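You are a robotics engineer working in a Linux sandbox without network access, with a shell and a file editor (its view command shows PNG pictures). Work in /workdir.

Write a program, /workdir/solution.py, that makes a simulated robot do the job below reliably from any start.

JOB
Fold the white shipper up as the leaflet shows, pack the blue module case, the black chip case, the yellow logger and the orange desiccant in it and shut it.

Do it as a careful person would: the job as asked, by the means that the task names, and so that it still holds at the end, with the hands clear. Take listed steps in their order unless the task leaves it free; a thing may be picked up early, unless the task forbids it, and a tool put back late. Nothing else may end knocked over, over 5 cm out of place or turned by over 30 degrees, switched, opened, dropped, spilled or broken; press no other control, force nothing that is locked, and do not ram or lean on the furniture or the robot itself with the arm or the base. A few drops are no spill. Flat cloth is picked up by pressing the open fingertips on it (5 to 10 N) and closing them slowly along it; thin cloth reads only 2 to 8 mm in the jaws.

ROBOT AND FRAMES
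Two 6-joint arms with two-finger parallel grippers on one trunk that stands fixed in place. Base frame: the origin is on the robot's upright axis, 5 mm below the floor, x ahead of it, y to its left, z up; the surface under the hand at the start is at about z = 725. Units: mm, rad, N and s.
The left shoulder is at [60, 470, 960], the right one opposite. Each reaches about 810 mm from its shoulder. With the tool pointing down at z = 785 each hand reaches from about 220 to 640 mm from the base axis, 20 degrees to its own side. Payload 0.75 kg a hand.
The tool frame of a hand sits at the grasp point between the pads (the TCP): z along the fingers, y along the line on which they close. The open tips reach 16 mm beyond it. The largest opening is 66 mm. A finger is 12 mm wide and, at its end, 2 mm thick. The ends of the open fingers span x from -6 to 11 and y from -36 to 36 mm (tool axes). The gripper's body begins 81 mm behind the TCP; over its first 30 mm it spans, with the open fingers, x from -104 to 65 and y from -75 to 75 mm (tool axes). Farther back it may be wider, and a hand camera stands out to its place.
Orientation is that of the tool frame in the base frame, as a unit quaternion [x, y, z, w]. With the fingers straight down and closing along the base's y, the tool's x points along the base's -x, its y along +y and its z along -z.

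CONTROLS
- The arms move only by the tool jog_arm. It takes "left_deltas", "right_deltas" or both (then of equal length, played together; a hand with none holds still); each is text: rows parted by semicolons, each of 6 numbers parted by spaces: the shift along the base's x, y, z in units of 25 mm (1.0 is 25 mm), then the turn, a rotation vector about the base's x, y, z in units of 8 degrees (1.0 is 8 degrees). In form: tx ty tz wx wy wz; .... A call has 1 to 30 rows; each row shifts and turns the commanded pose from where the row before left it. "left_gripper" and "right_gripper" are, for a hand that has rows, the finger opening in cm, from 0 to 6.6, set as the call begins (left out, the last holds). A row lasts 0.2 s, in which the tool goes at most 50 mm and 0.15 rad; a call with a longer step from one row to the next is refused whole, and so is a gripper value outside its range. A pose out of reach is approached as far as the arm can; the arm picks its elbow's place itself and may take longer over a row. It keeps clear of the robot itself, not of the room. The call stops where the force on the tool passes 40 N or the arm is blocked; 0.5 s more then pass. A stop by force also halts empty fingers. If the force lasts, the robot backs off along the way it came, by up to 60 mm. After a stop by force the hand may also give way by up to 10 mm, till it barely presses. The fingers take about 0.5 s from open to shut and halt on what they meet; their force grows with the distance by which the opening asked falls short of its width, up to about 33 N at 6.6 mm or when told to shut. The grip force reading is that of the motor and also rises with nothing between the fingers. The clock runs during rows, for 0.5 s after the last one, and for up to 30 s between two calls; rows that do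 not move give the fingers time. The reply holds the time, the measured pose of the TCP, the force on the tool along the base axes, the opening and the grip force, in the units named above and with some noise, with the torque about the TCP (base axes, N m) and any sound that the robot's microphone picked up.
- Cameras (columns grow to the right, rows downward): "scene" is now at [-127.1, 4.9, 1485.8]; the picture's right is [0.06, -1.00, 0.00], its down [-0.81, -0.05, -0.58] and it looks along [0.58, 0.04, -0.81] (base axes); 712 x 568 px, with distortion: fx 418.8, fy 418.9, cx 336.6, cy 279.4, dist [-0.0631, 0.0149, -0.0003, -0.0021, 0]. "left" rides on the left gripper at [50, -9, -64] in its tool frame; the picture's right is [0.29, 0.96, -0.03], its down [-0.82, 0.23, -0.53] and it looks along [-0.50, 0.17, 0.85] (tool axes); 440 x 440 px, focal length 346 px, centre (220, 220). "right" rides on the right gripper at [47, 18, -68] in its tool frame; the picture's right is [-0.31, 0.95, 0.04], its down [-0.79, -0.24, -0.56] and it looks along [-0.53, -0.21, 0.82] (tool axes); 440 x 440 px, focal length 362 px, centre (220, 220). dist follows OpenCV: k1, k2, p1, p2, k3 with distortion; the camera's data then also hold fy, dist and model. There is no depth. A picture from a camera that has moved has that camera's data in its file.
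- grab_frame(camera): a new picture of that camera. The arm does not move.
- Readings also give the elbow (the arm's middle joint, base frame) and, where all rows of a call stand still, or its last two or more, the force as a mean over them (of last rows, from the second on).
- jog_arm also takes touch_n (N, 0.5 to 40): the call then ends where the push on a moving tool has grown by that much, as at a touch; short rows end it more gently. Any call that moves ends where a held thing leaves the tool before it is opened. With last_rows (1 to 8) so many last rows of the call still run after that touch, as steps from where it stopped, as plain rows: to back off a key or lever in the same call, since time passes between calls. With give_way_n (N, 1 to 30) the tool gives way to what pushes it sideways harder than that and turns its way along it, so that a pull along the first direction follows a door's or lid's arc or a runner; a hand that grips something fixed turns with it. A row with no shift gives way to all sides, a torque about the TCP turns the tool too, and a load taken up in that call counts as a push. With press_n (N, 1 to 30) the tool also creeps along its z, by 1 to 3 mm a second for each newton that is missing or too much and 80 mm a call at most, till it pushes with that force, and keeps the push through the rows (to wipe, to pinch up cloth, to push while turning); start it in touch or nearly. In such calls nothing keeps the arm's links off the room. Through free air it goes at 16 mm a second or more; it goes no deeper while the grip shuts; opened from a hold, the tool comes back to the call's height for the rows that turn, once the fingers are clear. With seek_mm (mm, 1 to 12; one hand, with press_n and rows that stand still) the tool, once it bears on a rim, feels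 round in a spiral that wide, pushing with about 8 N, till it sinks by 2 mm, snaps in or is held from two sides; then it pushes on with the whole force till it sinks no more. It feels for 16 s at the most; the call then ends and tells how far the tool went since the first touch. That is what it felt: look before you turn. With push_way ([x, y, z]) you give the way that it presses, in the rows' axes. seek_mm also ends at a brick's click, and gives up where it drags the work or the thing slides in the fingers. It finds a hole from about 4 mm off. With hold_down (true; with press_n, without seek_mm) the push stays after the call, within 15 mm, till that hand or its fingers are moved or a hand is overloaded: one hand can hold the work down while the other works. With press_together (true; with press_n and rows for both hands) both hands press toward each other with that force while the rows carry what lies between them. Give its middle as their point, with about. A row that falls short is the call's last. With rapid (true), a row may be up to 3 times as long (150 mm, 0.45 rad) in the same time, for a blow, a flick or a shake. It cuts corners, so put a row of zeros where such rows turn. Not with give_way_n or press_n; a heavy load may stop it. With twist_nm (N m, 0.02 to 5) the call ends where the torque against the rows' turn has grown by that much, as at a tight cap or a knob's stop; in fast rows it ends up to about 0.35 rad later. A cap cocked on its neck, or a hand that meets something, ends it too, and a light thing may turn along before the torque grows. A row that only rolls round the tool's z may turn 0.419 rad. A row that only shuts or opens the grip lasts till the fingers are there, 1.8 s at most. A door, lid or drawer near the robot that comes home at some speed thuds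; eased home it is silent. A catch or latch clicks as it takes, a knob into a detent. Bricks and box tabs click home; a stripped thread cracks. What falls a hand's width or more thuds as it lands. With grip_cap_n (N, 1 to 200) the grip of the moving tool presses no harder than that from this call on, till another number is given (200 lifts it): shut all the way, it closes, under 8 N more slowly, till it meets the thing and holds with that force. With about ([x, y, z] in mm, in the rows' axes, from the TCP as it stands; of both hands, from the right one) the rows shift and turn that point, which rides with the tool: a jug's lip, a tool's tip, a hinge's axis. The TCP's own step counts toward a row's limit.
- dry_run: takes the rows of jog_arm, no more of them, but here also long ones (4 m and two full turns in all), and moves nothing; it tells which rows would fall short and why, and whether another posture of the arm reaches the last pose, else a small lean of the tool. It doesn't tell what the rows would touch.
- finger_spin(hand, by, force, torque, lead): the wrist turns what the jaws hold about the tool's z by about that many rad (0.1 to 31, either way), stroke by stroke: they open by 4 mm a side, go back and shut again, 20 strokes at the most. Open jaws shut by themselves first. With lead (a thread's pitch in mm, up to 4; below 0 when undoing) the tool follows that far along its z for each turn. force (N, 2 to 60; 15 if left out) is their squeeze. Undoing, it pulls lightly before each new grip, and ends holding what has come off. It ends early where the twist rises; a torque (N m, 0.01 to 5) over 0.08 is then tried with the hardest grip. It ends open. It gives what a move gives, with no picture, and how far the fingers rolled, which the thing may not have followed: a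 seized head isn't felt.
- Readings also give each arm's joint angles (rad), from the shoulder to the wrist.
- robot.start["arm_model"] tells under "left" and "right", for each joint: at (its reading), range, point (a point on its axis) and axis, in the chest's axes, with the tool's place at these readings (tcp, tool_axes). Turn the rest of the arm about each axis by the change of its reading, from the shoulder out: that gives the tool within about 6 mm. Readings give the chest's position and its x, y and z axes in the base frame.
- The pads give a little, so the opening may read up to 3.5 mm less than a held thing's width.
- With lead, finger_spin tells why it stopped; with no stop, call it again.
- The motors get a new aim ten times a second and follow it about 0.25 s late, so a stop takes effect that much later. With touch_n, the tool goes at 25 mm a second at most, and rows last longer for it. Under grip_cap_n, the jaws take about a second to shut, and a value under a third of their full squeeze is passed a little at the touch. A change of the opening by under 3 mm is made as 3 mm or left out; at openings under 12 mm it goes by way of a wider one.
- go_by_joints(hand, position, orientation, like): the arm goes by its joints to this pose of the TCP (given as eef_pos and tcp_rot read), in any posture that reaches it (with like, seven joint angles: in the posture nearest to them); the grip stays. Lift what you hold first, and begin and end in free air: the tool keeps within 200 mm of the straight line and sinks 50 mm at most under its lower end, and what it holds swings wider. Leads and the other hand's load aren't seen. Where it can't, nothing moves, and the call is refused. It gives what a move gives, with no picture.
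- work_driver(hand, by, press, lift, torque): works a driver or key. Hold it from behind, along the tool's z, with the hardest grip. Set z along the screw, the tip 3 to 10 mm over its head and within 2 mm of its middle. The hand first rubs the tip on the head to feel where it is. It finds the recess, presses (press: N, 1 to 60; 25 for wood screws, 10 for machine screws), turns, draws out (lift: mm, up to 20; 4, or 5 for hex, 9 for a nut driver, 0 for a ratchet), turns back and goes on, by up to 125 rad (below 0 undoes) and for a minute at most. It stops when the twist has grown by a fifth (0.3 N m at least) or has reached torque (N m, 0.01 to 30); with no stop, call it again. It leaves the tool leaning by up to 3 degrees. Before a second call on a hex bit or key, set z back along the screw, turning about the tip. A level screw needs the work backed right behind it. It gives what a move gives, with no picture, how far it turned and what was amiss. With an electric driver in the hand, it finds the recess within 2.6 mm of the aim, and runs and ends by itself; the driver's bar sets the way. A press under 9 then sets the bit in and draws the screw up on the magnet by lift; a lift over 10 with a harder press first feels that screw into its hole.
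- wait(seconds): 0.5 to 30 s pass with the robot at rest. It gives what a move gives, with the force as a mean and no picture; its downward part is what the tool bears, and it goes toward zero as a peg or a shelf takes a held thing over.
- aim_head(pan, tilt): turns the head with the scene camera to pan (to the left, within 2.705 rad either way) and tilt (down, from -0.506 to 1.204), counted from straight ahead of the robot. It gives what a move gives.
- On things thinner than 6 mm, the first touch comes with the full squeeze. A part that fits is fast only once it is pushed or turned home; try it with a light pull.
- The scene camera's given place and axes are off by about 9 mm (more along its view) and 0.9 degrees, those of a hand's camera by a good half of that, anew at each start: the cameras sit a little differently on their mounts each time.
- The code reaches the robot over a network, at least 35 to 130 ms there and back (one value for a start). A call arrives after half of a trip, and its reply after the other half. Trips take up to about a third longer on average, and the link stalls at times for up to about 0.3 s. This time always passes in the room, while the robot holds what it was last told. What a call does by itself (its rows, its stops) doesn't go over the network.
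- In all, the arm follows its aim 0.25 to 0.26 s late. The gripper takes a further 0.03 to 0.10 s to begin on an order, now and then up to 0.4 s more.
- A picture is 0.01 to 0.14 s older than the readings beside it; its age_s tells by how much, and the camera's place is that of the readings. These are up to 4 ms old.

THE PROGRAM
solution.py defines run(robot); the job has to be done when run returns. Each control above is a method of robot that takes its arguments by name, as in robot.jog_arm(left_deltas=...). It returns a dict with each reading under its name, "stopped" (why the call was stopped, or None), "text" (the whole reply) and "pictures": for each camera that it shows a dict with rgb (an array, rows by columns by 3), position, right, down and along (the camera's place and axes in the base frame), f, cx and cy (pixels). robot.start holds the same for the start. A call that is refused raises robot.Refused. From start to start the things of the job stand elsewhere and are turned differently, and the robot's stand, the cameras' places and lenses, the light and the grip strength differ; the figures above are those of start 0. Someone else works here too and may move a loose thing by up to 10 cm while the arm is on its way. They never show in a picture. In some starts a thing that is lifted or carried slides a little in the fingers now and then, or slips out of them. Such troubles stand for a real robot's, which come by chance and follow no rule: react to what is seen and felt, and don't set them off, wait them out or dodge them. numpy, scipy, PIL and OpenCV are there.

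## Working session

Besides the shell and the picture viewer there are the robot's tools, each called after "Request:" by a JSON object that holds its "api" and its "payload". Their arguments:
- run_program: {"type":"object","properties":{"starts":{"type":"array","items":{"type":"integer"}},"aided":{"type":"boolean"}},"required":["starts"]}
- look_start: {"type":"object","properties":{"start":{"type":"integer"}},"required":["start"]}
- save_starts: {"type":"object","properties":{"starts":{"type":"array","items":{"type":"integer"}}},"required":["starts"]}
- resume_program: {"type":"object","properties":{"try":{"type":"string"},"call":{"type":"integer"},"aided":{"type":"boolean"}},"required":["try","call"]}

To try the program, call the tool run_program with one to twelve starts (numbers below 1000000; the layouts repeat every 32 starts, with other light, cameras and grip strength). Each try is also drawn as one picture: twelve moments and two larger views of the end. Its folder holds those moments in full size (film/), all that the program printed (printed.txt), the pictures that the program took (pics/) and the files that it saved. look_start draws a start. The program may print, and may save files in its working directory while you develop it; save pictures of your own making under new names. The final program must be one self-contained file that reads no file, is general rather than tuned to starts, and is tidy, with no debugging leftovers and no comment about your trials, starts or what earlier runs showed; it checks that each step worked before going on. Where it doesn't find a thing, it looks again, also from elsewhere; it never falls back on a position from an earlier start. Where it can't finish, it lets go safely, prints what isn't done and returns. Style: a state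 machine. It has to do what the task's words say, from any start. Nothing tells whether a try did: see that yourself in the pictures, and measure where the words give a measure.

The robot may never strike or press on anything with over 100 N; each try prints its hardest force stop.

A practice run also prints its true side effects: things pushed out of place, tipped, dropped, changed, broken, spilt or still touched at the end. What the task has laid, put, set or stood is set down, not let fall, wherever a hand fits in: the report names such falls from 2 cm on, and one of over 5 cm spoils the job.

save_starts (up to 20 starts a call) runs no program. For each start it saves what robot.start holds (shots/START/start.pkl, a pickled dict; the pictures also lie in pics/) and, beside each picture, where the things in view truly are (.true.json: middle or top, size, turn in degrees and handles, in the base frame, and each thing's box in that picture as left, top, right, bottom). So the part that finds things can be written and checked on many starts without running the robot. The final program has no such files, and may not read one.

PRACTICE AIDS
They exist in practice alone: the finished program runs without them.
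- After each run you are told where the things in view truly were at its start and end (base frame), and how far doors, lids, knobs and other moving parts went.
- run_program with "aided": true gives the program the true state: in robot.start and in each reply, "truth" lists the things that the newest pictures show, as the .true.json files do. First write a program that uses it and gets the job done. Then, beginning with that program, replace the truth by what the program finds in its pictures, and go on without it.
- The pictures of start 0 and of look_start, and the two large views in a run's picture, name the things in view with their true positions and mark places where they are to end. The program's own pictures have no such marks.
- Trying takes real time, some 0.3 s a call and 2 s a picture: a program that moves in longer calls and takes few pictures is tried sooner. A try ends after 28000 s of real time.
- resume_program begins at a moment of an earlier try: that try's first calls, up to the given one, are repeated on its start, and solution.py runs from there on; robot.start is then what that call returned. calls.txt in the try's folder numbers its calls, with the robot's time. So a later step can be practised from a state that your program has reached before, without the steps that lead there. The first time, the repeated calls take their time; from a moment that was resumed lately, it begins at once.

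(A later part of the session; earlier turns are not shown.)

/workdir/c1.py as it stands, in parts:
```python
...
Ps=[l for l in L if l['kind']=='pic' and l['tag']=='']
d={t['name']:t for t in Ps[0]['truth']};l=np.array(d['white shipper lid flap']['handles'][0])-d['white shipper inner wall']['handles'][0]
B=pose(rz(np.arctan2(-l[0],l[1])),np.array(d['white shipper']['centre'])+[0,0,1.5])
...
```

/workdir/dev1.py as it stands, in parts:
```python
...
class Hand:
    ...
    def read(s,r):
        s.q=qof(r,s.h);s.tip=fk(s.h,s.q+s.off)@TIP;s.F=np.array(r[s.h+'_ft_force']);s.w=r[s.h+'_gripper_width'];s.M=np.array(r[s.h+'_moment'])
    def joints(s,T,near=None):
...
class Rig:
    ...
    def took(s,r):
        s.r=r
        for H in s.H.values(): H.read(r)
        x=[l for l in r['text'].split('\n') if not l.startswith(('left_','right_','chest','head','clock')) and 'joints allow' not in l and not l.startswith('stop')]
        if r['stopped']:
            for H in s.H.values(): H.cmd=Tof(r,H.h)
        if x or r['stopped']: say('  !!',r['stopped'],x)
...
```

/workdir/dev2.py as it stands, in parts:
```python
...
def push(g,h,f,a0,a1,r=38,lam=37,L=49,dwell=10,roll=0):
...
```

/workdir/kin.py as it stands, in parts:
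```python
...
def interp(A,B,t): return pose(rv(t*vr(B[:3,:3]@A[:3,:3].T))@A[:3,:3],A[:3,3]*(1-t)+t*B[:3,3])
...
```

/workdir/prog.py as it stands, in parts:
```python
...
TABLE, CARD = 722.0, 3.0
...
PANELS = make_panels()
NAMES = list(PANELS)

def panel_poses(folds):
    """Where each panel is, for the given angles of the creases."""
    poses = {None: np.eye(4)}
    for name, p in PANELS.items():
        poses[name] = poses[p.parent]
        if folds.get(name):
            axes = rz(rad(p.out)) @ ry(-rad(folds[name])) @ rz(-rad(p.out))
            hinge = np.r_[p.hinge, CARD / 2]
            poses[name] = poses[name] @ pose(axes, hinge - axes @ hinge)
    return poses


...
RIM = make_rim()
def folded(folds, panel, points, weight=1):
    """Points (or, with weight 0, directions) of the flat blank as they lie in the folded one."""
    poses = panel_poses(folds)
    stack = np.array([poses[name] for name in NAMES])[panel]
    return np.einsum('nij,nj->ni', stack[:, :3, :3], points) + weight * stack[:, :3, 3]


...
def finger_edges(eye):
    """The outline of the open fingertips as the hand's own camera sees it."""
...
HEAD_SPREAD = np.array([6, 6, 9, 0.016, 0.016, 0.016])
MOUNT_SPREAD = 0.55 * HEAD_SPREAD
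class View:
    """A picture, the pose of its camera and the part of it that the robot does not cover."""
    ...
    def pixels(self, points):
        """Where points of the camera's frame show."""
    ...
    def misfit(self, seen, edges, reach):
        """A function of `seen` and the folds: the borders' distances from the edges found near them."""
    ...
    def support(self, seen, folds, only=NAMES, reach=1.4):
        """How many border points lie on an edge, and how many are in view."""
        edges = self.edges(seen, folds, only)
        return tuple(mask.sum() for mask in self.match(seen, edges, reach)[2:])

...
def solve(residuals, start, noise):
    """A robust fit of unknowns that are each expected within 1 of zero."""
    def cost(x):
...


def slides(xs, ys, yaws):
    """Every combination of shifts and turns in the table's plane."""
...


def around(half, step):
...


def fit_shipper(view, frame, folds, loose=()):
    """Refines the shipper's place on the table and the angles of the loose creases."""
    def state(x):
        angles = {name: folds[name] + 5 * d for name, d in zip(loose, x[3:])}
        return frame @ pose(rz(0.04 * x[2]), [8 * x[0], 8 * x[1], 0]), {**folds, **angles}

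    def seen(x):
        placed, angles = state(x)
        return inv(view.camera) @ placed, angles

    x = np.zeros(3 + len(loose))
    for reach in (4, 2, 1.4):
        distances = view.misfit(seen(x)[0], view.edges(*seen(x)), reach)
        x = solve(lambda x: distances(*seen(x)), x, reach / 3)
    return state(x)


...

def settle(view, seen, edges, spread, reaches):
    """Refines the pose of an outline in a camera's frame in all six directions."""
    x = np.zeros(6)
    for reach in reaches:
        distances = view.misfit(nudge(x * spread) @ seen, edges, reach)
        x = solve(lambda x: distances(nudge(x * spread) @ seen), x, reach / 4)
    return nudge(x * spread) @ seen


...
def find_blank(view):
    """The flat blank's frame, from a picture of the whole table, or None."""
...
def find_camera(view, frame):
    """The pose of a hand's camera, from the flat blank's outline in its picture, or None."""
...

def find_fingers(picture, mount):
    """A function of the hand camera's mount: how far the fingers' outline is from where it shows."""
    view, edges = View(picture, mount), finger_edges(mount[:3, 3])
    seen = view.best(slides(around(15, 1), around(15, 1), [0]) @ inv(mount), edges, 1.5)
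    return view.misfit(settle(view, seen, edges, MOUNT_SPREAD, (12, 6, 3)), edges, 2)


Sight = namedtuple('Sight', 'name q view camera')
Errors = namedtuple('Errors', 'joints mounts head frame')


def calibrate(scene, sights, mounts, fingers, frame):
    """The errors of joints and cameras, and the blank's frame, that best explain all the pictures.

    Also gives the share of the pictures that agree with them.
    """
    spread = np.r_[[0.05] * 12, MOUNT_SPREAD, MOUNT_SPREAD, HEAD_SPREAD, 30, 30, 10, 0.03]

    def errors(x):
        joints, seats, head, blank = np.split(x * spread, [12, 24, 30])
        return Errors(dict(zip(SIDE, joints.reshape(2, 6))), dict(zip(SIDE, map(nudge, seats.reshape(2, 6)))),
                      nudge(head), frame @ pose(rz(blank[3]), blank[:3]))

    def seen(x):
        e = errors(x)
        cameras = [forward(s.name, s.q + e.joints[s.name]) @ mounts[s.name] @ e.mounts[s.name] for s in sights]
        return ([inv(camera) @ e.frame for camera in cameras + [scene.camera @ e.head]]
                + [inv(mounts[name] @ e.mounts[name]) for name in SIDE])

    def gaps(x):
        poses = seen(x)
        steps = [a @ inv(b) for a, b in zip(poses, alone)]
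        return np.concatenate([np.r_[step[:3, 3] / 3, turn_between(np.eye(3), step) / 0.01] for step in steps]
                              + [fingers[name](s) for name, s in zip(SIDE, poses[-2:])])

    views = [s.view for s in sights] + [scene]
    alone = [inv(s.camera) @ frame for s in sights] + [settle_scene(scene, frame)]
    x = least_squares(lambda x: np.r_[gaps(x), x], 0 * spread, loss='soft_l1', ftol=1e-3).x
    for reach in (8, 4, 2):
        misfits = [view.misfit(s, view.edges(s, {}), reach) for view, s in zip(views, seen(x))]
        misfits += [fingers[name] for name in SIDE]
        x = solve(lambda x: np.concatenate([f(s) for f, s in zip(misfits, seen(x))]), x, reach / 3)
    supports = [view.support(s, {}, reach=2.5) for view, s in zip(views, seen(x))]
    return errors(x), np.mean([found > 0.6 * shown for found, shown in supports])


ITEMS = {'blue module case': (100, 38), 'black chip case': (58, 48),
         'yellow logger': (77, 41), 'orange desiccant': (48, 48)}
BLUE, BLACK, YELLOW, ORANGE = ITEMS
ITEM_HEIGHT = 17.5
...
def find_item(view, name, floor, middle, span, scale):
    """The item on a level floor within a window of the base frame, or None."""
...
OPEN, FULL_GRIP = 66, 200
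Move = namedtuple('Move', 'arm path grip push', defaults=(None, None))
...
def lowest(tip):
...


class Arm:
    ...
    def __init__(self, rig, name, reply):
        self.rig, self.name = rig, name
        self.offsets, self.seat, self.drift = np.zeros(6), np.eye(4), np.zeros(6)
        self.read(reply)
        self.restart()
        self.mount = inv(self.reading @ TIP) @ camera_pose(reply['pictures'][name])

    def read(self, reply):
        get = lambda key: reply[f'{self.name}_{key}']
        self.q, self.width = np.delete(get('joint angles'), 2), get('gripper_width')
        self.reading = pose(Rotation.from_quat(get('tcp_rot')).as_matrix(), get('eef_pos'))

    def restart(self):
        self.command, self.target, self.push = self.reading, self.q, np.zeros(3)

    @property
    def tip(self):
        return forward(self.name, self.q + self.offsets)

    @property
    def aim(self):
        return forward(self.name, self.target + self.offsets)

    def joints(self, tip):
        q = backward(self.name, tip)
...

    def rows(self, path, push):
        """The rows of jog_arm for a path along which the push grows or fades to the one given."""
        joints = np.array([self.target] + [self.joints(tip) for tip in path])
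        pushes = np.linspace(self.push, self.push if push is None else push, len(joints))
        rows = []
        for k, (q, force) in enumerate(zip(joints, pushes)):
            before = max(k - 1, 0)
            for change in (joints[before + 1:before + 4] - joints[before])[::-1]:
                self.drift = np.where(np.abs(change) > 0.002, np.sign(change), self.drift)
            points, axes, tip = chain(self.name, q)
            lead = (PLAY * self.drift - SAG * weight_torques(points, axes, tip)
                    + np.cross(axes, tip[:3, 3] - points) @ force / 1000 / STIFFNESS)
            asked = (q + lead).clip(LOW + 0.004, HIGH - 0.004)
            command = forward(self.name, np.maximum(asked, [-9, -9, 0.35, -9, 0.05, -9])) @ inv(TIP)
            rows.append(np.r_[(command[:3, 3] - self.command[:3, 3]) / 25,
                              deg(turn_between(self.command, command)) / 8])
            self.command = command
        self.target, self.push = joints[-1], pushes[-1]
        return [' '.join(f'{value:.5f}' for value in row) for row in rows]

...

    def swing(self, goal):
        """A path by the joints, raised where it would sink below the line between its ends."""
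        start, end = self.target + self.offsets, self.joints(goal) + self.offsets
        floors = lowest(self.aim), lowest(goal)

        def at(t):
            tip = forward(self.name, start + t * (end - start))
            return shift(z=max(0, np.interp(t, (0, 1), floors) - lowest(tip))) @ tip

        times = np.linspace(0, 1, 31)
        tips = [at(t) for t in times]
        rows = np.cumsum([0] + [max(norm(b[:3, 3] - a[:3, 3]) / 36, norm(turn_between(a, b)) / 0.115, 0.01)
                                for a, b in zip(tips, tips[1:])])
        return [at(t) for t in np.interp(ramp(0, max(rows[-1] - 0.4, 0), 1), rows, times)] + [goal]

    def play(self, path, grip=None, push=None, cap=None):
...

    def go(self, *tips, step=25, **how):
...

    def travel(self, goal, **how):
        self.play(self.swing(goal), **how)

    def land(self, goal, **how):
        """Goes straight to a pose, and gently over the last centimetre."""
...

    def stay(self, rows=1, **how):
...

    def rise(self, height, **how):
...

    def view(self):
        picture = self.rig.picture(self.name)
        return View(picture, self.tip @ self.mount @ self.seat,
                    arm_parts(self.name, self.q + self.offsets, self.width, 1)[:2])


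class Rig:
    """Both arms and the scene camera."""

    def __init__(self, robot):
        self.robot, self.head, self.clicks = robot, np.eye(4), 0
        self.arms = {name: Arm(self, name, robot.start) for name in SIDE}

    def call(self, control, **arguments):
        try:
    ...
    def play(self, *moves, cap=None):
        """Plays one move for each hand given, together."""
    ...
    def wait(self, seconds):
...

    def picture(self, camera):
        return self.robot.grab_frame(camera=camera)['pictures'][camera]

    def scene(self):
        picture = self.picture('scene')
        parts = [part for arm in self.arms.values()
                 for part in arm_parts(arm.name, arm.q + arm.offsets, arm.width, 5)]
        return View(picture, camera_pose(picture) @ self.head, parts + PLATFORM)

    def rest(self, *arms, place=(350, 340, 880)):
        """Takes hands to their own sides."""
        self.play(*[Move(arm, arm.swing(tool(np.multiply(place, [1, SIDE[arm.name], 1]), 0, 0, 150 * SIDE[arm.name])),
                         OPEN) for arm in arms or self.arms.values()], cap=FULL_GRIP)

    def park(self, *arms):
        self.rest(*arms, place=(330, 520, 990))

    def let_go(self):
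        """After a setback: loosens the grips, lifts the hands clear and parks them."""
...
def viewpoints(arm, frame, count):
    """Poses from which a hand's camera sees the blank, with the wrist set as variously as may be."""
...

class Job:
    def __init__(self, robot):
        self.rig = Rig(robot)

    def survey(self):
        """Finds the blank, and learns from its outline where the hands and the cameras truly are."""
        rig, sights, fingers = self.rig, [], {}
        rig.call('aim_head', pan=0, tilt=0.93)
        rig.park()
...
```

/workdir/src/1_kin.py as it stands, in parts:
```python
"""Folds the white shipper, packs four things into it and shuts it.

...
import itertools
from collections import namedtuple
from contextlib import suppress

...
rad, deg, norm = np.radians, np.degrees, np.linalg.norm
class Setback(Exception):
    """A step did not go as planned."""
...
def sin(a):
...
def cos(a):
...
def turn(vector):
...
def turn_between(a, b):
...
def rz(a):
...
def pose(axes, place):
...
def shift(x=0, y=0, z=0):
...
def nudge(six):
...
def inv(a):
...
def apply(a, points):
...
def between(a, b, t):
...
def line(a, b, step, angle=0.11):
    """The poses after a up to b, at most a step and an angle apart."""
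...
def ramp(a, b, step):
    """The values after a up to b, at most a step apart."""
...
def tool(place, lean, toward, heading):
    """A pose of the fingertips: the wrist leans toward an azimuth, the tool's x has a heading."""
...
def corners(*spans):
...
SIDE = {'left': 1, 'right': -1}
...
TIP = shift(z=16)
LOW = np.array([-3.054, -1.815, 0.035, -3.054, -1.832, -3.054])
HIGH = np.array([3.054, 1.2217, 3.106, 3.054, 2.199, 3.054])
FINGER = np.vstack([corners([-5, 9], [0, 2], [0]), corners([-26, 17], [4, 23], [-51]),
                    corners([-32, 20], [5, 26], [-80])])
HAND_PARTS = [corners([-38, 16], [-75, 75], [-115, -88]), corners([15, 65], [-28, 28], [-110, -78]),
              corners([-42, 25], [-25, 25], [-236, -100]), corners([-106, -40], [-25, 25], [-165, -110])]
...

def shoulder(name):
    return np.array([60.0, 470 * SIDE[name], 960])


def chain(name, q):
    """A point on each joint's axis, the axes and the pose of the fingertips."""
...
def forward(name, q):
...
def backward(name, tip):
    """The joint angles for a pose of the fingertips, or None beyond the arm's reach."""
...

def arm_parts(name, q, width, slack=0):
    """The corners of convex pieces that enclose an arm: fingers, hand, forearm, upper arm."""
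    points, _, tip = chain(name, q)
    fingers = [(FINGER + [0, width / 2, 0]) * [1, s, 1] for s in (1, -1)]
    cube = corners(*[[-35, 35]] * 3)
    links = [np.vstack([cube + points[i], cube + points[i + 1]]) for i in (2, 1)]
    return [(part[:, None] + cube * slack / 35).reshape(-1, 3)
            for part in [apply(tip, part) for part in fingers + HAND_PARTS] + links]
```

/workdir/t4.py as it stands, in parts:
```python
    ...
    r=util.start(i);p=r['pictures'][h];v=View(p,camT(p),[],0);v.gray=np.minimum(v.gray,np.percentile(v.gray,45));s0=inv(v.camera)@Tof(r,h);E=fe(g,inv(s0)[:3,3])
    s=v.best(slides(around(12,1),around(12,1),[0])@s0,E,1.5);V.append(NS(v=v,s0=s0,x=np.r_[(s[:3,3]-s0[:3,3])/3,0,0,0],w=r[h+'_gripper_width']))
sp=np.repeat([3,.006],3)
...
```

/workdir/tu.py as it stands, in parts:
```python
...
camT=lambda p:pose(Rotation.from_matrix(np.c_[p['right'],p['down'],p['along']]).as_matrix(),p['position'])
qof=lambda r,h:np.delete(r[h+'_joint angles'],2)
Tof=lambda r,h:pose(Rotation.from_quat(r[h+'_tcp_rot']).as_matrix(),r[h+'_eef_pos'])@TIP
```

```bash
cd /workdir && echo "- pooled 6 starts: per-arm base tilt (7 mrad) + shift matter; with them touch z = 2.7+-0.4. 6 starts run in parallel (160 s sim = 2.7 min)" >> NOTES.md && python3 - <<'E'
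s=open('src/3_vision.py').read()
a=s.index("Errors = namedtuple");b=s.index("    def gaps(x):")
s=s[:a]+'''

def calibrate(scene, sights, mounts, fingers, frame):
    """The arms' flaws, the scene camera's error and the blank's frame that best explain all the pictures.

    Also gives the number of pictures that agree with them.
    """
    each = np.r_[2, 2, 2, 0.007, 0.007, [0.05] * 6, MOUNT_SPREAD]
    spread = np.r_[each, each, HEAD_SPREAD, 30, 30, 10, 0.03]

    def errors(x):
        *arms, head, blank = np.split(x * spread, [17, 34, 40])
        flaws = {name: Flaws(shift(*shoulder(name)) @ nudge(np.r_[e[:5], 0]) @ shift(*-shoulder(name)),
                             e[5:11], nudge(e[11:])) for name, e in zip(SIDE, arms)}
        return flaws, nudge(head), frame @ pose(rz(blank[3]), blank[:3])

    def seen(x):
        flaws, head, blank = errors(x)
        seats = {name: mounts[name] @ flaws[name].seat for name in SIDE}
        cameras = [flaws[s.name].root @ forward(s.name, s.q + flaws[s.name].joints) @ seats[s.name] for s in sights]
        return [inv(camera) @ blank for camera in cameras + [scene.camera @ head]] + list(map(inv, seats.values()))

'''+s[b:]
s=s.replace("    return errors(x), np.mean([found > 0.6 * shown for found, shown in supports])","    return *errors(x), sum(found > 0.6 * shown for found, shown in supports)")
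a=s.index("def fit_shipper");b=s.index("def settle(")
s=s[:a]+'''def fit_shipper(view, frame, folds, loose=(), only=NAMES):
    """Refines the shipper's place on the table and the angles of the loose creases."""
    def state(x):
        angles = {name: folds[name] + 5 * d for name, d in zip(loose, x[3:])}
        return frame @ pose(rz(0.04 * x[2]), [8 * x[0], 8 * x[1], 0]), {**folds, **angles}

    def seen(x):
        placed, angles = state(x)
        return inv(view.camera) @ placed, angles

    x = np.zeros(3 + len(loose))
    for reach in (2, 1.4) if loose else (4, 2, 1.4):
        distances = view.misfit(seen(x)[0], view.edges(*seen(x), only), reach)
        x = solve(lambda x: distances(*seen(x)), x, reach / 3)
    return state(x)


def search_shipper(view, frame, folds, span=None, yaws=None, only=NAMES):
    """Looks for the shipper round a place: roughly over a span, if one is given, and then finely."""
    seen = inv(view.camera) @ frame
    if span:
        seen = view.best(seen @ slides(around(span[0], 14), around(span[1], 14), yaws),
                         view.edges(seen, folds, only), 14)
    seen = view.best(seen @ slides(around(16, 4), around(16, 4), around(6, 1)), view.edges(seen, folds, only), 5)
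    return fit_shipper(view, view.camera @ seen, folds, only=only)[0]


def find_fold(view, frame, folds, name, only):
    """The angle of one crease at which the borders of the panels given lie best on edges."""
    angles, scores = np.arange(-50 if 'ear' in name else -2, 135, 2.0), []
    for angle in angles:
        found, shown = view.support(inv(view.camera) @ frame, {**folds, name: angle}, only, 1.0)
        scores.append(found / (shown + 4) - abs(angle - folds[name]) / 400)
    return angles[np.argmax(scores)]


'''+s[b:]
open('src/3_vision.py','w').write(s)

s=open('src/1_kin.py').read()
s=s.replace('''

def shoulder(name):''','''Flaws = namedtuple('Flaws', 'root joints seat', defaults=(np.eye(4), np.zeros(6), np.eye(4)))


def shoulder(name):''').replace("corners([-5, 9], [0, 2], [0])","corners([-2, 9], [0, 2], [0])")
a=s.index("def arm_parts")
s=s[:a]+'''def hand_parts(width):
    """The corners of convex pieces that enclose a hand, the fingers first."""
    return [(FINGER + [0, width / 2, 0]) * [1, s, 1] for s in (1, -1)] + HAND_PARTS


def padded(part, by):
    return (part[:, None] + corners(*[[-by, by]] * 3)).reshape(-1, 3)


def hand_gap(tip, width, points, load=()):
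    """About how far a hand, with the boxes that it holds, stays from the nearest of the points."""
    p = apply(inv(tip), points)
    x, y, z = p[:, 0], np.abs(p[:, 1]) - width / 2, p[:, 2]
    fingers = np.max([z, -88 - z, -y, 0.9 * y + 0.41 * z - 1, x + 0.19 * z - 9, 0.35 * z - 0.93 * x - 1], 0)
    boxes = [np.maximum(part.min(0) - p, p - part.max(0)).max(1) for part in [*HAND_PARTS, *load]]
    return np.min([fingers, *boxes])

'''
open('src/1_kin.py','w').write(s)

s=open('src/2_model.py').read()
s=s.replace('''def panel_poses(folds):''','''def hanging_on(creases):
    """The panels that move with any of these creases."""
    moving = []
    for name, p in PANELS.items():
        if name in creases or p.parent in moving:
            moving.append(name)
    return moving


def panel_poses(folds):''')
s+='''
class Shipper:
    """Where the shipper lies, how far each crease is folded and which ones have to be measured anew."""

    def __init__(self, frame):
        self.frame, self.folds, self.loose = frame, dict.fromkeys(NAMES, 0), set()
        self.sense, self.floor = np.sign(np.linalg.det(frame)), frame[2, 3]

    def expect(self, folds):
        self.folds.update(folds)
        self.loose.update(folds)

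    def at(self, place, lean, toward, heading, aside=0):
        """A hand's pose in the base frame, set off along its jaws from the place given."""
        return self.put(tool(place, lean, toward, heading) @ shift(y=aside))

    def put(self, local):
        return self.frame @ local @ np.diag([1, self.sense, 1, 1])

    def way(self, *vector):
        return self.frame[:3, :3] @ vector

    def square_at(self, x, y):
        return pose(np.diag([1, self.sense, 1]), [x, y * self.sense, self.floor])

    def cloud(self):
        return apply(self.frame, folded(self.folds, *RIM[:2]))


class Crease:
    """Poses of a hand whose jaws lie across a crease on the table; u runs outward from the crease."""

    def __init__(self, box, name, along, lean, heading):
        panel = PANELS[name]
        self.box, self.name, self.out = box, name, rz(rad(panel.out))[:, 0]
        self.axis = np.cross(self.out, [0, 0, 1])
        self.point = np.r_[panel.hinge, 0] + along * np.abs(self.axis)
        self.axes = tool(0, lean, heading, heading)[:3, :3]
        self.length = ((panel.outline - panel.hinge) @ self.out[:2]).max()

    def at(self, u, z, roll=0, outward=0):
        rolled = turn(rad(roll) * self.axis)
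        place = self.point + u * self.out + [0, 0, z] + outward * rolled @ self.out
        return self.box.put(pose(rolled @ self.axes, place))

    def place(self, tip):
        local = apply(inv(self.box.frame), tip[:3, 3]) - self.point
        return local @ self.out, local[2]


def on_lid(y, wall, lid, flap=None):
    """A point on the middle line of the outer face of the lid or, with a third angle, of its flap."""
    poses = panel_poses({'back wall': wall, 'lid': lid, 'flap': flap})
    return apply(poses['lid' if flap is None else 'flap'], [0, y, 0])


def on_inner_wall(wall, roll):
    """The place (u, z) from the front crease of a point on the outer face of the inner wall."""
    poses = panel_poses({'front wall': wall, 'wall top': roll / 2, 'inner wall': roll / 2})
    _, y, z = apply(poses['inner wall'], [0, -178.5, 0])
    return -86.6 - y, z

'''
open('src/2_model.py','w').write(s)

s=open('src/4_motion.py').read()
s=s.replace("self.offsets, self.seat, self.drift = np.zeros(6), np.eye(4), np.zeros(6)","self.flaws, self.drift = Flaws(), np.zeros(6)")
a=s.index("    @property\n    def tip");b=s.index("    def rows(")
s=s[:a]+'''    def tip_at(self, q):
        return self.flaws.root @ forward(self.name, q + self.flaws.joints)

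    @property
    def tip(self):
        return self.tip_at(self.q)

    @property
    def aim(self):
        return self.tip_at(self.target)

    def joints(self, tip, beyond=0.02):
        q = backward(self.name, inv(self.flaws.root) @ tip)
        if q is None or np.any(np.abs(q - self.flaws.joints - (LOW + HIGH) / 2) > (HIGH - LOW) / 2 + beyond):
            raise Setback(f'the {self.name} hand does not reach that far')
        return q - self.flaws.joints

    def ease(self, *tips):
        """How well the arm takes these poses: 1 with room to spare, below 0 not at all."""
        margins = [1]
        for tip in tips:
            try:
                q = self.joints(tip, np.inf)
            except Setback:
                return -9
            hand = np.vstack([apply(t, np.vstack(HAND_PARTS)) for t in (tip, forward(self.name, q))])
            margins += [(q[2] - 0.45) / 0.35, (q[4] - 0.1) / 0.2, *(HIGH - q) / 0.12, *(q - LOW) / 0.12,
                        np.maximum(hand[:, 0] - 197, hand[:, 2] - 870).min() / 10]
        return min(margins)

    def parts(self, slack):
        """The corners of convex pieces that enclose the arm, the fingers first."""
        joints = apply(self.flaws.root, chain(self.name, self.q + self.flaws.joints)[0])
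        return ([padded(apply(self.tip, part), slack) for part in hand_parts(self.width)]
                + [padded(joints[k:k + 2], 35 + slack) for k in (1, 2)])

'''+s[b:]
s=s.replace("start, end = self.target + self.offsets, self.joints(goal) + self.offsets","start, end = self.joints(origin), self.joints(goal)").replace("def swing(self, goal):","def swing(self, origin, goal):").replace("floors = lowest(self.aim), lowest(goal)","floors = lowest(origin), lowest(goal)")
s=s.replace("tip = forward(self.name, start + t * (end - start))","tip = self.tip_at(start + t * (end - start))")
s=s.replace('''    def travel(self, goal, **how):
        self.play(self.swing(goal), **how)
''','''    def route(self, goal, load=()):
        """A path that rises, swings over and sinks, high enough to clear what stands on the table."""
        for height in range(0, 260, 20):
            ends = [shift(z=max(0, TABLE + height - lowest(tip))) @ tip for tip in (self.aim, goal)]
            path = self.swing(*ends)
            gaps = [hand_gap(tip, self.width, self.rig.obstacles, load) for tip in [self.aim, goal] + path]
            if min(gaps[2:]) >= min(20, *gaps[:2]) - 1:
                break
        return line(self.aim, ends[0], 25) + path + line(ends[1], goal, 25)

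    def travel(self, goal, load=(), **how):
        self.play(self.route(goal, load), **how)
''')
a=s.index("    def view(self):");b=s.index("class Rig:")
s=s[:a]+'''    def view(self, slack=1):
        return View(self.rig.picture(self.name), self.tip @ self.mount @ self.flaws.seat, self.parts(slack)[:2])


'''+s[b:]
s=s.replace('''        parts = [part for arm in self.arms.values()
                 for part in arm_parts(arm.name, arm.q + arm.offsets, arm.width, 5)]
''','''        parts = [part for arm in self.arms.values() for part in arm.parts(5)]
''').replace("        self.robot, self.head, self.clicks = robot, np.eye(4), 0\n","        self.robot, self.head, self.clicks, self.obstacles = robot, np.eye(4), 0, np.zeros((1, 3))\n")
a=s.index("    def rest(self");b=s.index("    def park(")
s=s[:a]+'''    def rest(self, *arms, place=(350, 340, 900)):
        """Takes hands to their own sides."""
        moves = []
        for arm in arms or self.arms.values():
            goal = tool(np.multiply(place, [1, SIDE[arm.name], 1]), 0, 0, 150 * SIDE[arm.name])
            if arm.push.any():
                arm.rise(80)
            if not np.allclose(arm.aim, goal, atol=0.1):
                moves.append(Move(arm, arm.route(goal), OPEN))
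        if moves:
            self.play(*moves, cap=FULL_GRIP)

'''+s[b:]
open('src/4_motion.py','w').write(s)
s=open('src/3_vision.py').read()
s=s.replace('''def find_fingers(picture, mount):
    """A function of the hand camera's mount: how far the fingers' outline is from where it shows."""
    view, edges = View(picture, mount), finger_edges(mount[:3, 3])
''','''def find_fingers(views, mount):
    """A function of the hand's pose in its camera's frame: how far the fingers are from where they show."""
    view, edges = copy(views[0]), finger_edges(mount[:3, 3])
    view.gray, view.free = np.mean([v.gray for v in views], 0), np.ones_like(view.free)
''')
open('src/3_vision.py','w').write(s)
E
sed -i 's/^from contextlib import suppress/from contextlib import suppress\nfrom copy import copy/; s/^from collections import namedtuple/from collections import Counter, namedtuple/' src/1_kin.py
python3 - <<'E'
s=open('/workdir/src/5_job.py').read()
s=s[:s.index('class Job:')].replace('the job\n','planning\n')
s+='''def easiest(options):
    """Of (ease, choice) pairs in order of preference, the first choice that is about as easy as any."""
    options = list(options)
    most = max(ease for ease, _ in options)
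    if most < -0.3:
        raise Setback('no hand reaches it')
    return next(choice for ease, choice in options if ease >= min(most - 0.05, 0.6))


def pinch_poses(crease):
    return [crease.at(-12, z, roll, 30) for z, roll in ((75, 0), (3.5, -2), (3.5, 18), (3.5, 35))]


def item_pose(place, yaw):
    return pose(rz(rad(yaw)), place)


def item_cloud(item):
    spans = [np.linspace(-size / 2, size / 2, 7) for size in item.size]
    return apply(item_pose(item.place, item.yaw), corners(*spans, [ITEM_HEIGHT]))


def over(grasp):
    """The pose before a grasp from which the hand's camera sees the whole item."""
    return grasp @ shift(25, 0, -125)


def plan_transfer(arms, item, goals, obstacles):
    """The arm and its poses for taking an item across its width and setting it down at one of the goals."""
    def best(arm, places, grip, approach):
        poses = [place @ pose(rz(half), 0) @ grip for place in places for half in (0, np.pi)]
        scores = [arm.ease(tip, approach(tip)) for tip in poses]
        scores = [ease if ease < -0.5 else min(ease, 0.7 + hand_gap(tip, item.size[1] + 8, obstacles) / 10)
                  - 0.03 * norm(turn_between(arm.aim, tip)) for ease, tip in zip(scores, poses)]
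        return max(scores), poses[np.argmax(scores)]

    turns = [pose(rz(rad(a)), 0) for a in (range(0, 180, 30) if item.name == ORANGE else [item.yaw])]
    options = []
    for arm, lean, roll in itertools.product(arms, range(-20, 41, 10), (0, -7, 7, -14, 14)):
        height = 4 + 6 * cos(lean) + 5.5 * sin(abs(lean)) + item.size[1] / 2 * sin(abs(roll))
        grip = tool([0, 0, height], lean, 0, 0) @ nudge([0, 0, 0, rad(roll), 0, 0]) @ shift(-3.5, 0, 6)
        ease, pick = best(arm, [shift(*item.place) @ t for t in turns], grip, over)
        cost = abs(lean) / 80 + abs(roll) / 25
        if ease - cost > max([-1.2] + [option[0] for option in options]):
            other, drop = best(arm, goals, grip, lambda tip: shift(z=70) @ tip)
            if min(ease, other) > -0.3:
                options.append((min(ease, other) - cost, arm, pick, drop))
    if not options:
        raise Setback(f'no hand reaches the {item.name}')
    return max(options, key=lambda option: option[0])[1:]

'''
open('/workdir/src/5_plan.py','w').write(s)
E
rm src/5_job.py; cat > src/6_skills.py <<'E'

# ---------------------------------------------------------------- skills

ENDS = {'far': 1, 'near': -1}
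DWELL = 10


def down(force):
    return np.array([0, 0, -float(force)])


class Skills:
    """What the hands can do with the shipper and the items. `front` and `back` are the hands at its two ends."""

    def __init__(self, robot):
        self.rig = Rig(robot)
        self.box = self.front = self.back = None
        self.items = {}

    def azimuth(self, arm):
        return 90 if arm is self.back else -90

    def look(self):
        """Measures where the shipper lies and how far the creases that were worked on are folded."""
        box, view = self.box, self.rig.scene()
        loose = [name for name in NAMES if name in box.loose]
        steady = [name for name in NAMES if name not in hanging_on(loose)]
        results = []
        for span in (None, (140, 140)):
            frame, folds = search_shipper(view, box.frame, box.folds, span, around(42, 6), steady), dict(box.folds)
            for k, name in enumerate(loose):
                known = [panel for panel in hanging_on([name]) if panel not in hanging_on(loose[k + 1:])]
                folds[name] = find_fold(view, frame, folds, name, known)
            frame, folds = fit_shipper(view, frame, folds, loose)
            found, shown = view.support(inv(view.camera) @ frame, folds)
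            results.append((found / max(shown, 50), frame, folds))
            if results[-1][0] > 0.8:
                break
        share, frame, folds = max(results, key=lambda result: result[0])
        if share < 0.55:
            raise Setback('the shipper does not look as it should')
        moved = norm(frame[:3, 3] - box.frame[:3, 3])
        box.frame, box.folds, box.loose = frame, folds, set()
        self.rig.obstacles = box.cloud()
        if moved > 20:
            raise Setback('the shipper has moved')
        return share

    def hover(self, arm, where, grip):
        """Goes to a pose over the shipper, and makes sure that this still lies there."""
        arm.travel(where(), grip=grip, cap=FULL_GRIP)
        self.look()

    def hold(self, arm, y, lean=40, force=20):
        """Pins the shipper to the table with the shut fingers."""
        def at(z):
            return self.box.at([0, y, CARD + 9 * sin(lean) + z], lean, self.azimuth(arm), self.azimuth(arm))

        self.hover(arm, lambda: at(85), 0)
        arm.land(at(0))
        arm.stay(4, push=down(force))
        self.look()

    def hold_ridge(self):
        """Presses the top of the front wall down from outside, which also pins the shipper."""
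        self.hover(self.front, lambda: self.box.at([0, -72, 95], 64, -90, 180), 0)
        self.front.land(self.box.at([0, -72, 53], 64, -90, 180))
        self.front.stay(4, push=down(20))

    def pinch(self, arm, crease, inset):
        """Starts a fold: one fingertip presses inside the crease, the other squeezes the edge and rolls it up."""
        length = crease.length
        self.hover(arm, lambda: crease.at(-inset, 75, -2, OPEN / 2), OPEN)
        arm.land(crease.at(-inset, 3, -2, OPEN / 2))
        arm.stay(4, push=down(20))
        self.box.expect({crease.name: 21})
        arm.play([crease.at(-inset, 3.5, -2, width / 2) for width in np.linspace(OPEN - 2, length + inset, 3)],
                 grip=length + inset - 6, cap=24)
        u, inset = crease.place(arm.tip)[0] - arm.width / 2, arm.width - length
        arm.play([crease.at(u, 3.5, roll, (inset * cos(roll) + np.sqrt(length ** 2 - (inset * sin(roll)) ** 2)) / 2)
                  for roll in ramp(-2.5, 35, 2.5)], grip=arm.width - 7, cap=12)
        arm.stay(push=down(6))
        arm.play([shift(z=2) @ arm.aim], push=down(0), grip=arm.width + 5)
        arm.go(crease.at(u, 30, 20, OPEN / 2))
        arm.go(crease.at(u, 80, 0, OPEN / 2), grip=OPEN, cap=FULL_GRIP)

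    def start_fold(self, arm, crease, inset):
        """Pinches a panel until its edge stands clear of the table."""
        for attempt in range(4):
            if self.box.folds[crease.name] > 12:
                return
            if attempt < 3:
                self.pinch(arm, crease, inset + (0, -3, 3)[attempt])
                self.rig.rest(arm)
                self.look()
        raise Setback(f'the {crease.name} does not come up')

    def bend(self, arm, crease, most, dwell=DWELL):
        """Pushes a panel over to an angle with the outer fingertip, and lets the crease take a set."""
        radius, start = 0.78 * crease.length, self.box.folds[crease.name]

        def at(u, z):
            return crease.at(u, z + 4, 0, -26)

        def arc(angle):
            return at(radius * cos(angle) + 1.5 * sin(angle), 1.5 + radius * sin(angle) - 1.5 * cos(angle))

        u, z = crease.length * cos(start), max(7, radius * sin(start) - 6)
        arm.travel(at(u + 11, 76), grip=52)
        arm.land(at(u + 11, z))
        self.box.expect({crease.name: max(start, 0.6 * most)})
        arm.play(line(arm.aim, at(u + 3 - 6 * cos(start), z), 4) + [arc(angle) for angle in ramp(start, most, 5)])
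        asked = most
        for _ in range(6):
            u, z = crease.place(arm.tip)
            short = most - deg(np.arctan2(z - 5.5, u + 26)) - 2.4
            if short < 2:
                break
            arm.play([arc(angle) for angle in np.linspace(asked, asked + min(12, short), 3)])
            asked += min(12, short)
        self.rig.wait(dwell)
        arm.play([arc(angle) for angle in ramp(asked, self.box.folds[crease.name] - 16, 7)])
        arm.rise(45)

    def swing_ear(self, arm, name, most, lean):
        """Pushes an ear round its upright crease, low down, with the outer fingertip."""
        signs, azimuth = [ENDS[name.split()[0]], np.sign(self.azimuth(arm)), 1], self.azimuth(arm)

        def arc(angle, gap=3):
            place = [74.5 - 42 * sin(angle) + gap * cos(angle), 83.2 + 42 * cos(angle) + (gap + 3) * sin(angle), 17]
            return self.box.at(np.multiply(place, signs), lean, azimuth, azimuth)

        start = np.clip(self.box.folds[name], 0, 60)
        arm.travel(shift(z=62) @ arc(start, 28), grip=54)
        arm.land(arc(start, 28))
        side = PANELS[name].parent
        self.box.expect({side: self.box.folds[side], name: 0.59 * most})
        arm.play(line(arm.aim, arc(start), 6) + [arc(angle) for angle in ramp(start, most, 7.5)])
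        self.rig.wait(DWELL)
        arm.play([arc(angle, 6) for angle in ramp(most, 68, 12)])
        arm.rise(62)

    def drag(self, arm, crease, goal):
        """Takes a raised side by its faces and slides the shipper to a place."""
        box, length = self.box, crease.length
        start = min(box.folds[crease.name], 80)
        reach, depth = length * cos(start), min(length * sin(start) - 3, 20)
        path = [(length * cos(a) - depth / np.tan(rad(a)) / 2, 1 + length * sin(a) - depth)
                for a in [start] + ramp(start, max(78, box.folds[crease.name]), 6)]
        first = (reach / 2, path[0][1])
        self.hover(arm, lambda: crease.at(reach / 2, 80), max(reach + 16, 34))
        arm.land(crease.at(*first))
        box.expect({crease.name: max(42, box.folds[crease.name])})
        arm.play([crease.at(*place) for place in [first] * 2 + path], grip=0, cap=25)
        held = inv(box.frame) @ arm.aim
        frames, box.frame = line(box.frame, goal, 8, 0.03), goal
        arm.play([frame @ held for frame in frames])
        arm.stay(2, grip=OPEN)
        arm.rise(55, cap=FULL_GRIP)
        self.rig.obstacles = box.cloud()

    def find_items(self, names):
        """Finds the items from the head and, failing that, from the hands. Gives the head's view."""
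        def search(view):
            for name in names:
                self.items[name] = self.items[name] or find_item(view, name, self.box.floor, (480, 0), (290, 700), 2)
            return all(self.items.values())

        self.rig.park()
        self.items, scene = dict.fromkeys(names), self.rig.scene()
        lookouts = itertools.product(self.rig.arms.values(), [(360, 170), (300, 330), (470, 330), (470, 520), None])
        view = scene
        while not search(view):
            arm, place = next(lookouts, (None, None))
            if arm is None:
                raise Setback('not found: ' + ', '.join(name for name in names if not self.items[name]))
            if place:
                self.rig.rest(arm, place=(*place, 1000))
            else:
                self.rig.park(arm)
            view = arm.view()
        return scene

    def transfer(self, name, goals):
        """Looks at an item closely, takes it and sets it down at one of the goals."""
        item, arms = self.items[name], list(self.rig.arms.values())
        obstacles = np.vstack([self.box.cloud()] + [item_cloud(other) for other in self.items.values()
                                                    if other.name != name])
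        self.rig.obstacles = obstacles
        arm, pick, drop = plan_transfer(arms, item, goals, obstacles)
        for _ in range(3):
            arm.travel(over(pick), grip=OPEN)
            item = find_item(arm.view(), name, item.place[2], item.place[:2], (140, 140), 0.6)
            if item is None:
                raise Setback(f'the {name} is no longer there')
            before, (_, pick, drop) = pick, plan_transfer([arm], item, goals, obstacles)
            if norm(pick[:3, 3] - before[:3, 3]) < 14 and norm(turn_between(before, pick)) < 0.4:
                break
        length, width = item.size
        arm.go(pick @ shift(z=-45), grip=width + 16)
        arm.land(pick)
        arm.stay(3, grip=0, cap=12)
        if abs(arm.width + 1.5 - width) > 8:
            raise Setback(f'the {name} is not in the jaws')
        load = [corners([-length / 2, length / 2 + 7], [-width / 2, width / 2], [-14, 8])]
        arm.rise(36, step=12)
        arm.travel(shift(z=72 if drop[2, 3] > pick[2, 3] + 1 else 36) @ drop, load)
        arm.land(shift(z=-1) @ drop)
        arm.stay(2, grip=arm.width + 9)
        arm.go(arm.aim @ shift(z=-25), step=6)
        arm.rise(50, cap=FULL_GRIP)
        return arm

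E
cat > src/7_job.py <<'E'

# ---------------------------------------------------------------- the job

SIDES = [end + ' side' for end in ENDS]
LOCKED = {'front wall': 90, 'wall top': 90, 'inner wall': 90, 'far front ear': 90, 'near front ear': 90,
          'far side': 90, 'near side': 90}


class Job(Skills):
    """The states. Each one does what is still missing of its step, and raises Setback if that fails."""

    def __init__(self, robot):
        super().__init__(robot)
        self.place, self.packed = None, []

    def survey(self):
        """Finds the blank, and learns from its outline where the hands and the cameras truly are."""
        rig, sights, fingers = self.rig, [], {}
        rig.call('aim_head', pan=0, tilt=0.93)
        rig.park()
        scene = rig.scene()
        frame = find_blank(scene)
        if frame is None:
            raise Setback('the blank is not in view')
        for name, arm in rig.arms.items():
            for tip in viewpoints(arm, frame, 12):
                arm.travel(tip)
                view = arm.view(slack=5)
                sights.append(Sight(name, arm.q, view, find_camera(view, frame)))
            rig.park(arm)
            fingers[name] = find_fingers([sight.view for sight in sights if sight.name == name], arm.mount)
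        mounts = {name: arm.mount for name, arm in rig.arms.items()}
        sights = [sight for sight in sights if sight.camera is not None]
        flaws, head, frame, agreeing = calibrate(scene, sights, mounts, fingers, frame)
        if agreeing < 17:
            raise Setback('the pictures of the blank do not agree')
        for name, arm in rig.arms.items():
            arm.flaws = flaws[name]
        rig.head, self.box = head, Shipper(frame)
        self.back, self.front = list(rig.arms.values())[::int(self.box.sense)]
        self.place = easiest((self.ease_at(place), place) for place in
                             (self.box.square_at(x, y) for x in range(408, 441, 4) for y in (-57, -47, -67)))

    def ease_at(self, place):
        """How well the hands take the tightest poses of the folding with the shipper at a place."""
        box = Shipper(place)
        return min(self.front.ease(Crease(box, 'near side', -20, 37, -90).at(57, 11, 0, -26),
                                   Crease(box, 'far side', -20, 37, -90).at(57, 11, 0, -26),
                                   box.at([0, 162, 9], 40, -90, -90)),
                   self.back.ease(Crease(box, 'near wing', 235, 30, 90).at(50, 11, 0, -26),
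                                  box.at([-46, -95, 58], 60, 100, 190), box.at([0, 25, 9], 40, 90, 90)))

    def clear(self):
        """Moves the items out of the way of the shipper and the hands."""
        frames = [self.box.frame] + line(self.box.frame, self.place, 20, 0.08)
        zones = [(frame, (162, -205, 350)) for frame in frames] + [(self.place, (180, -220, 378))]

        def in_the_way(points):
            places = [(apply(inv(frame), points), limits) for frame, limits in zones]
            return any(np.any((abs(p[:, 0]) < x) & (low < p[:, 1]) & (p[:, 1] < high)) for p, (x, low, high) in places)

        for _ in range(8):
            scene = self.find_items([name for name in ITEMS if name not in self.packed])
            name = next((name for name, item in self.items.items() if in_the_way(item_cloud(item))), None)
            if name is None:
                return
            side = np.sign(self.items[name].place[1] - self.box.frame[1, 3])
            spots = [spot for spot in corners(range(330, 571, 30), side * np.arange(340, 551, 30), [self.box.floor])
                     if not in_the_way(spot + corners([-70, 70], [-70, 70], [0])) and is_bare(scene, spot, 62)]
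            if not spots:
                raise Setback(f'there is no room for the {name}')
            spot = min(spots, key=lambda spot: norm(spot[:2] - [420, 420 * side]))
            self.transfer(name, [item_pose(spot, yaw) for yaw in (0, -30, 30)])
        raise Setback('the items keep getting in the way')

    def side_grip(self, ends, goal):
        """The hand, and its place on one of the sides, for raising that side and taking it to a goal."""
        def options():
            for along, lean, arm, end in itertools.product((55, 30, 0, -30, -55), (10, 0, 20, -10, 30),
                                                           (self.front, self.back), ends):
                azimuth = self.azimuth(arm)
                crease = Crease(self.box, end, along * np.sign(azimuth), lean, azimuth)
                held = inv(self.box.frame) @ crease.at(8, 32)
                poses = [between(self.box.frame, goal, t) @ held for t in (0, 0.5, 1)]
                poses += pinch_poses(crease) if self.box.folds[end] < 12 else [crease.at(20, 80), crease.at(20, 5)]
                yield arm.ease(*poses), (arm, crease)
        return easiest(options())

    def square(self):
        """Slides the shipper to where both hands reach all of it."""
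        for _ in range(5):
            self.rig.rest()
            self.look()
            frame = self.box.frame
            if norm(frame[:3, 3] - self.place[:3, 3]) < 7 and norm(turn_between(frame, self.place)) < 0.035:
                return
            for share in (1, 0.5, 0.25):
                with suppress(Setback):
                    goal = between(frame, self.place, share)
                    arm, crease = self.side_grip(sorted(SIDES, key=lambda side: -self.box.folds[side]), goal)
                    break
            else:
                raise Setback('no hand reaches the shipper')
            self.start_fold(arm, crease, 10)
            self.drag(arm, crease, goal)
        raise Setback('the shipper does not come to lie square')

    def set_folds(self, arm, aims, fold):
        """Folds each crease past its aim, and farther if it springs back by too much."""
        most = {name: aim / 0.6 for name, aim in aims.items()}
        for attempt in range(4):
            short = [name for name, aim in aims.items() if self.box.folds[name] < aim - 4 - attempt]
            if not short:
                return
            for name in short * (attempt < 3):
                most[name] += min(12, (aims[name] - self.box.folds[name]) / 0.6) * (attempt > 0)
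                fold(name, most[name])
            self.rig.rest(arm)
            self.look()
        raise Setback(' and '.join(short) + ' will not stay folded')

    def side_crease(self, name):
        return Crease(self.box, name, -20, 37, -90)

    def sides(self):
        for name in SIDES:
            if self.box.folds[name] <= 12:
                self.start_fold(*self.side_grip([name], self.box.frame), 10)
        self.hold(self.back, 25)

        def fold(name, most):
            self.bend(self.front, self.side_crease(name), most)
            self.box.expect({ear: min(0, 135 - most) for ear in hanging_on([name])[1:]})
        self.set_folds(self.front, dict.fromkeys(SIDES, 89), fold)

    def ears(self):
        if not self.back.push.any():
            self.hold(self.back, 25)
        self.set_folds(self.front, {end + ' front ear': 81 for end in ENDS},
                       lambda name, most: self.swing_ear(self.front, name, most, 33))
        self.rig.rest()
        self.hold(self.front, -25, lean=22, force=16)
        self.set_folds(self.back, {end + ' back ear': 91 for end in ENDS},
                       lambda name, most: self.swing_ear(self.back, name, most, 42))
        self.rig.rest()

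    def front_wall(self):
        """Raises the front wall against the ears and gives its top a first roll."""
        arm, box = self.front, self.box
        crease = Crease(box, 'front wall', 0, 0, 180)

        def at(u, z):
            return crease.at(u, z, -25, -15)

        if box.folds['front wall'] < 12:
            self.start_fold(arm, Crease(box, 'inner wall', 0, 0, 180), 13)
        self.hold(self.back, 35)
        for name in SIDES:
            if box.folds[name] < 86:
                self.bend(arm, self.side_crease(name), 93, dwell=2)
        u, z = on_inner_wall(box.folds['front wall'], box.folds['wall top'] + box.folds['inner wall'])
        arm.travel(at(max(u + 24, 114 - z), z + 50), grip=30)
        arm.land(at(112, 5))
        box.expect({'front wall': 52, 'wall top': 18, 'inner wall': 32})
        sweep = [(wall, 12 + wall / 4) for wall in range(0, 91, 5)] + [(90, roll) for roll in range(35, 101, 5)]
        arm.play(line(arm.aim, at(94, 5), 4) + [at(*on_inner_wall(*angles)) for angles in sweep])
        self.rig.wait(8)
        arm.play([at(*on_inner_wall(*angles)) for angles in ramp((90, 100), (45, 50), 7)])
        arm.rise(50)
        self.rig.rest(arm)
        self.look()
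        if box.folds['front wall'] < 35:
            raise Setback('the front wall does not come up')

    def lock(self):
        """Rolls the inner wall over the ears, and squeezes and presses it until its tabs click home."""
        arm, box = self.front, self.box
        crease = Crease(box, 'front wall', 48, -14, 180)

        def inner(*places):
            return [crease.at(u, z, 0, 23) for u, z in places]

        def ridge(y, z):
            return box.at([-46, y, z], 60, 100, 190)

        if not self.back.push.any():
            self.hold(self.back, 35)
        arm.travel(crease.at(50, 125, 0, 23), grip=44)
        box.expect(LOCKED)
        arm.go(*inner((50, 72)))
        arm.go(*inner((30, 70), (10, 76), (-8, 74), (-25, 66)), step=5)
        arm.go(*inner((-29, 52), (-28, 40), (-22, 28)), step=3, push=down(12))
        arm.go(crease.at(-11, 24), grip=25, step=8, push=down(10))
        arm.go(crease.at(-6, 22), grip=12, step=8, push=down(6))
        self.back.rise(80)
        self.back.go(ridge(-10, 110), ridge(-95, 80), ridge(-95, 66))
        arm.go(crease.at(-3.5, 22), grip=0, step=8, push=down(15))
        self.back.go(ridge(-95, 58), step=2)
        self.back.play([ridge(-92, 55)] * 3, push=down(28))
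        for roll in (12, 0, 12, 0, 14, 0):
            width = (10 + 28 * sin(roll - 5)) / cos(roll)
            arm.go(crease.at(-8.5, 50 - (28 + 10 * sin(roll)) / cos(roll), roll, width / 2), push=down(18))
            if roll and self.rig.clicks >= 2:
                break
        self.rig.wait(8)
        arm.stay(push=down(0))
        arm.stay(2, grip=40)
        arm.rise(70)
        self.rig.rest(arm)
        self.rig.rest()
        self.look()
        if self.rig.clicks < 2:
            raise Setback('the tabs did not click home')

    def lid_crease(self, name):
        """Where the back hand best pinches a wing or the flap."""
        if name == 'flap':
            options = [Crease(self.box, name, along, lean, 180) for along in (0, 30, 60) for lean in (0, -10, 10)]
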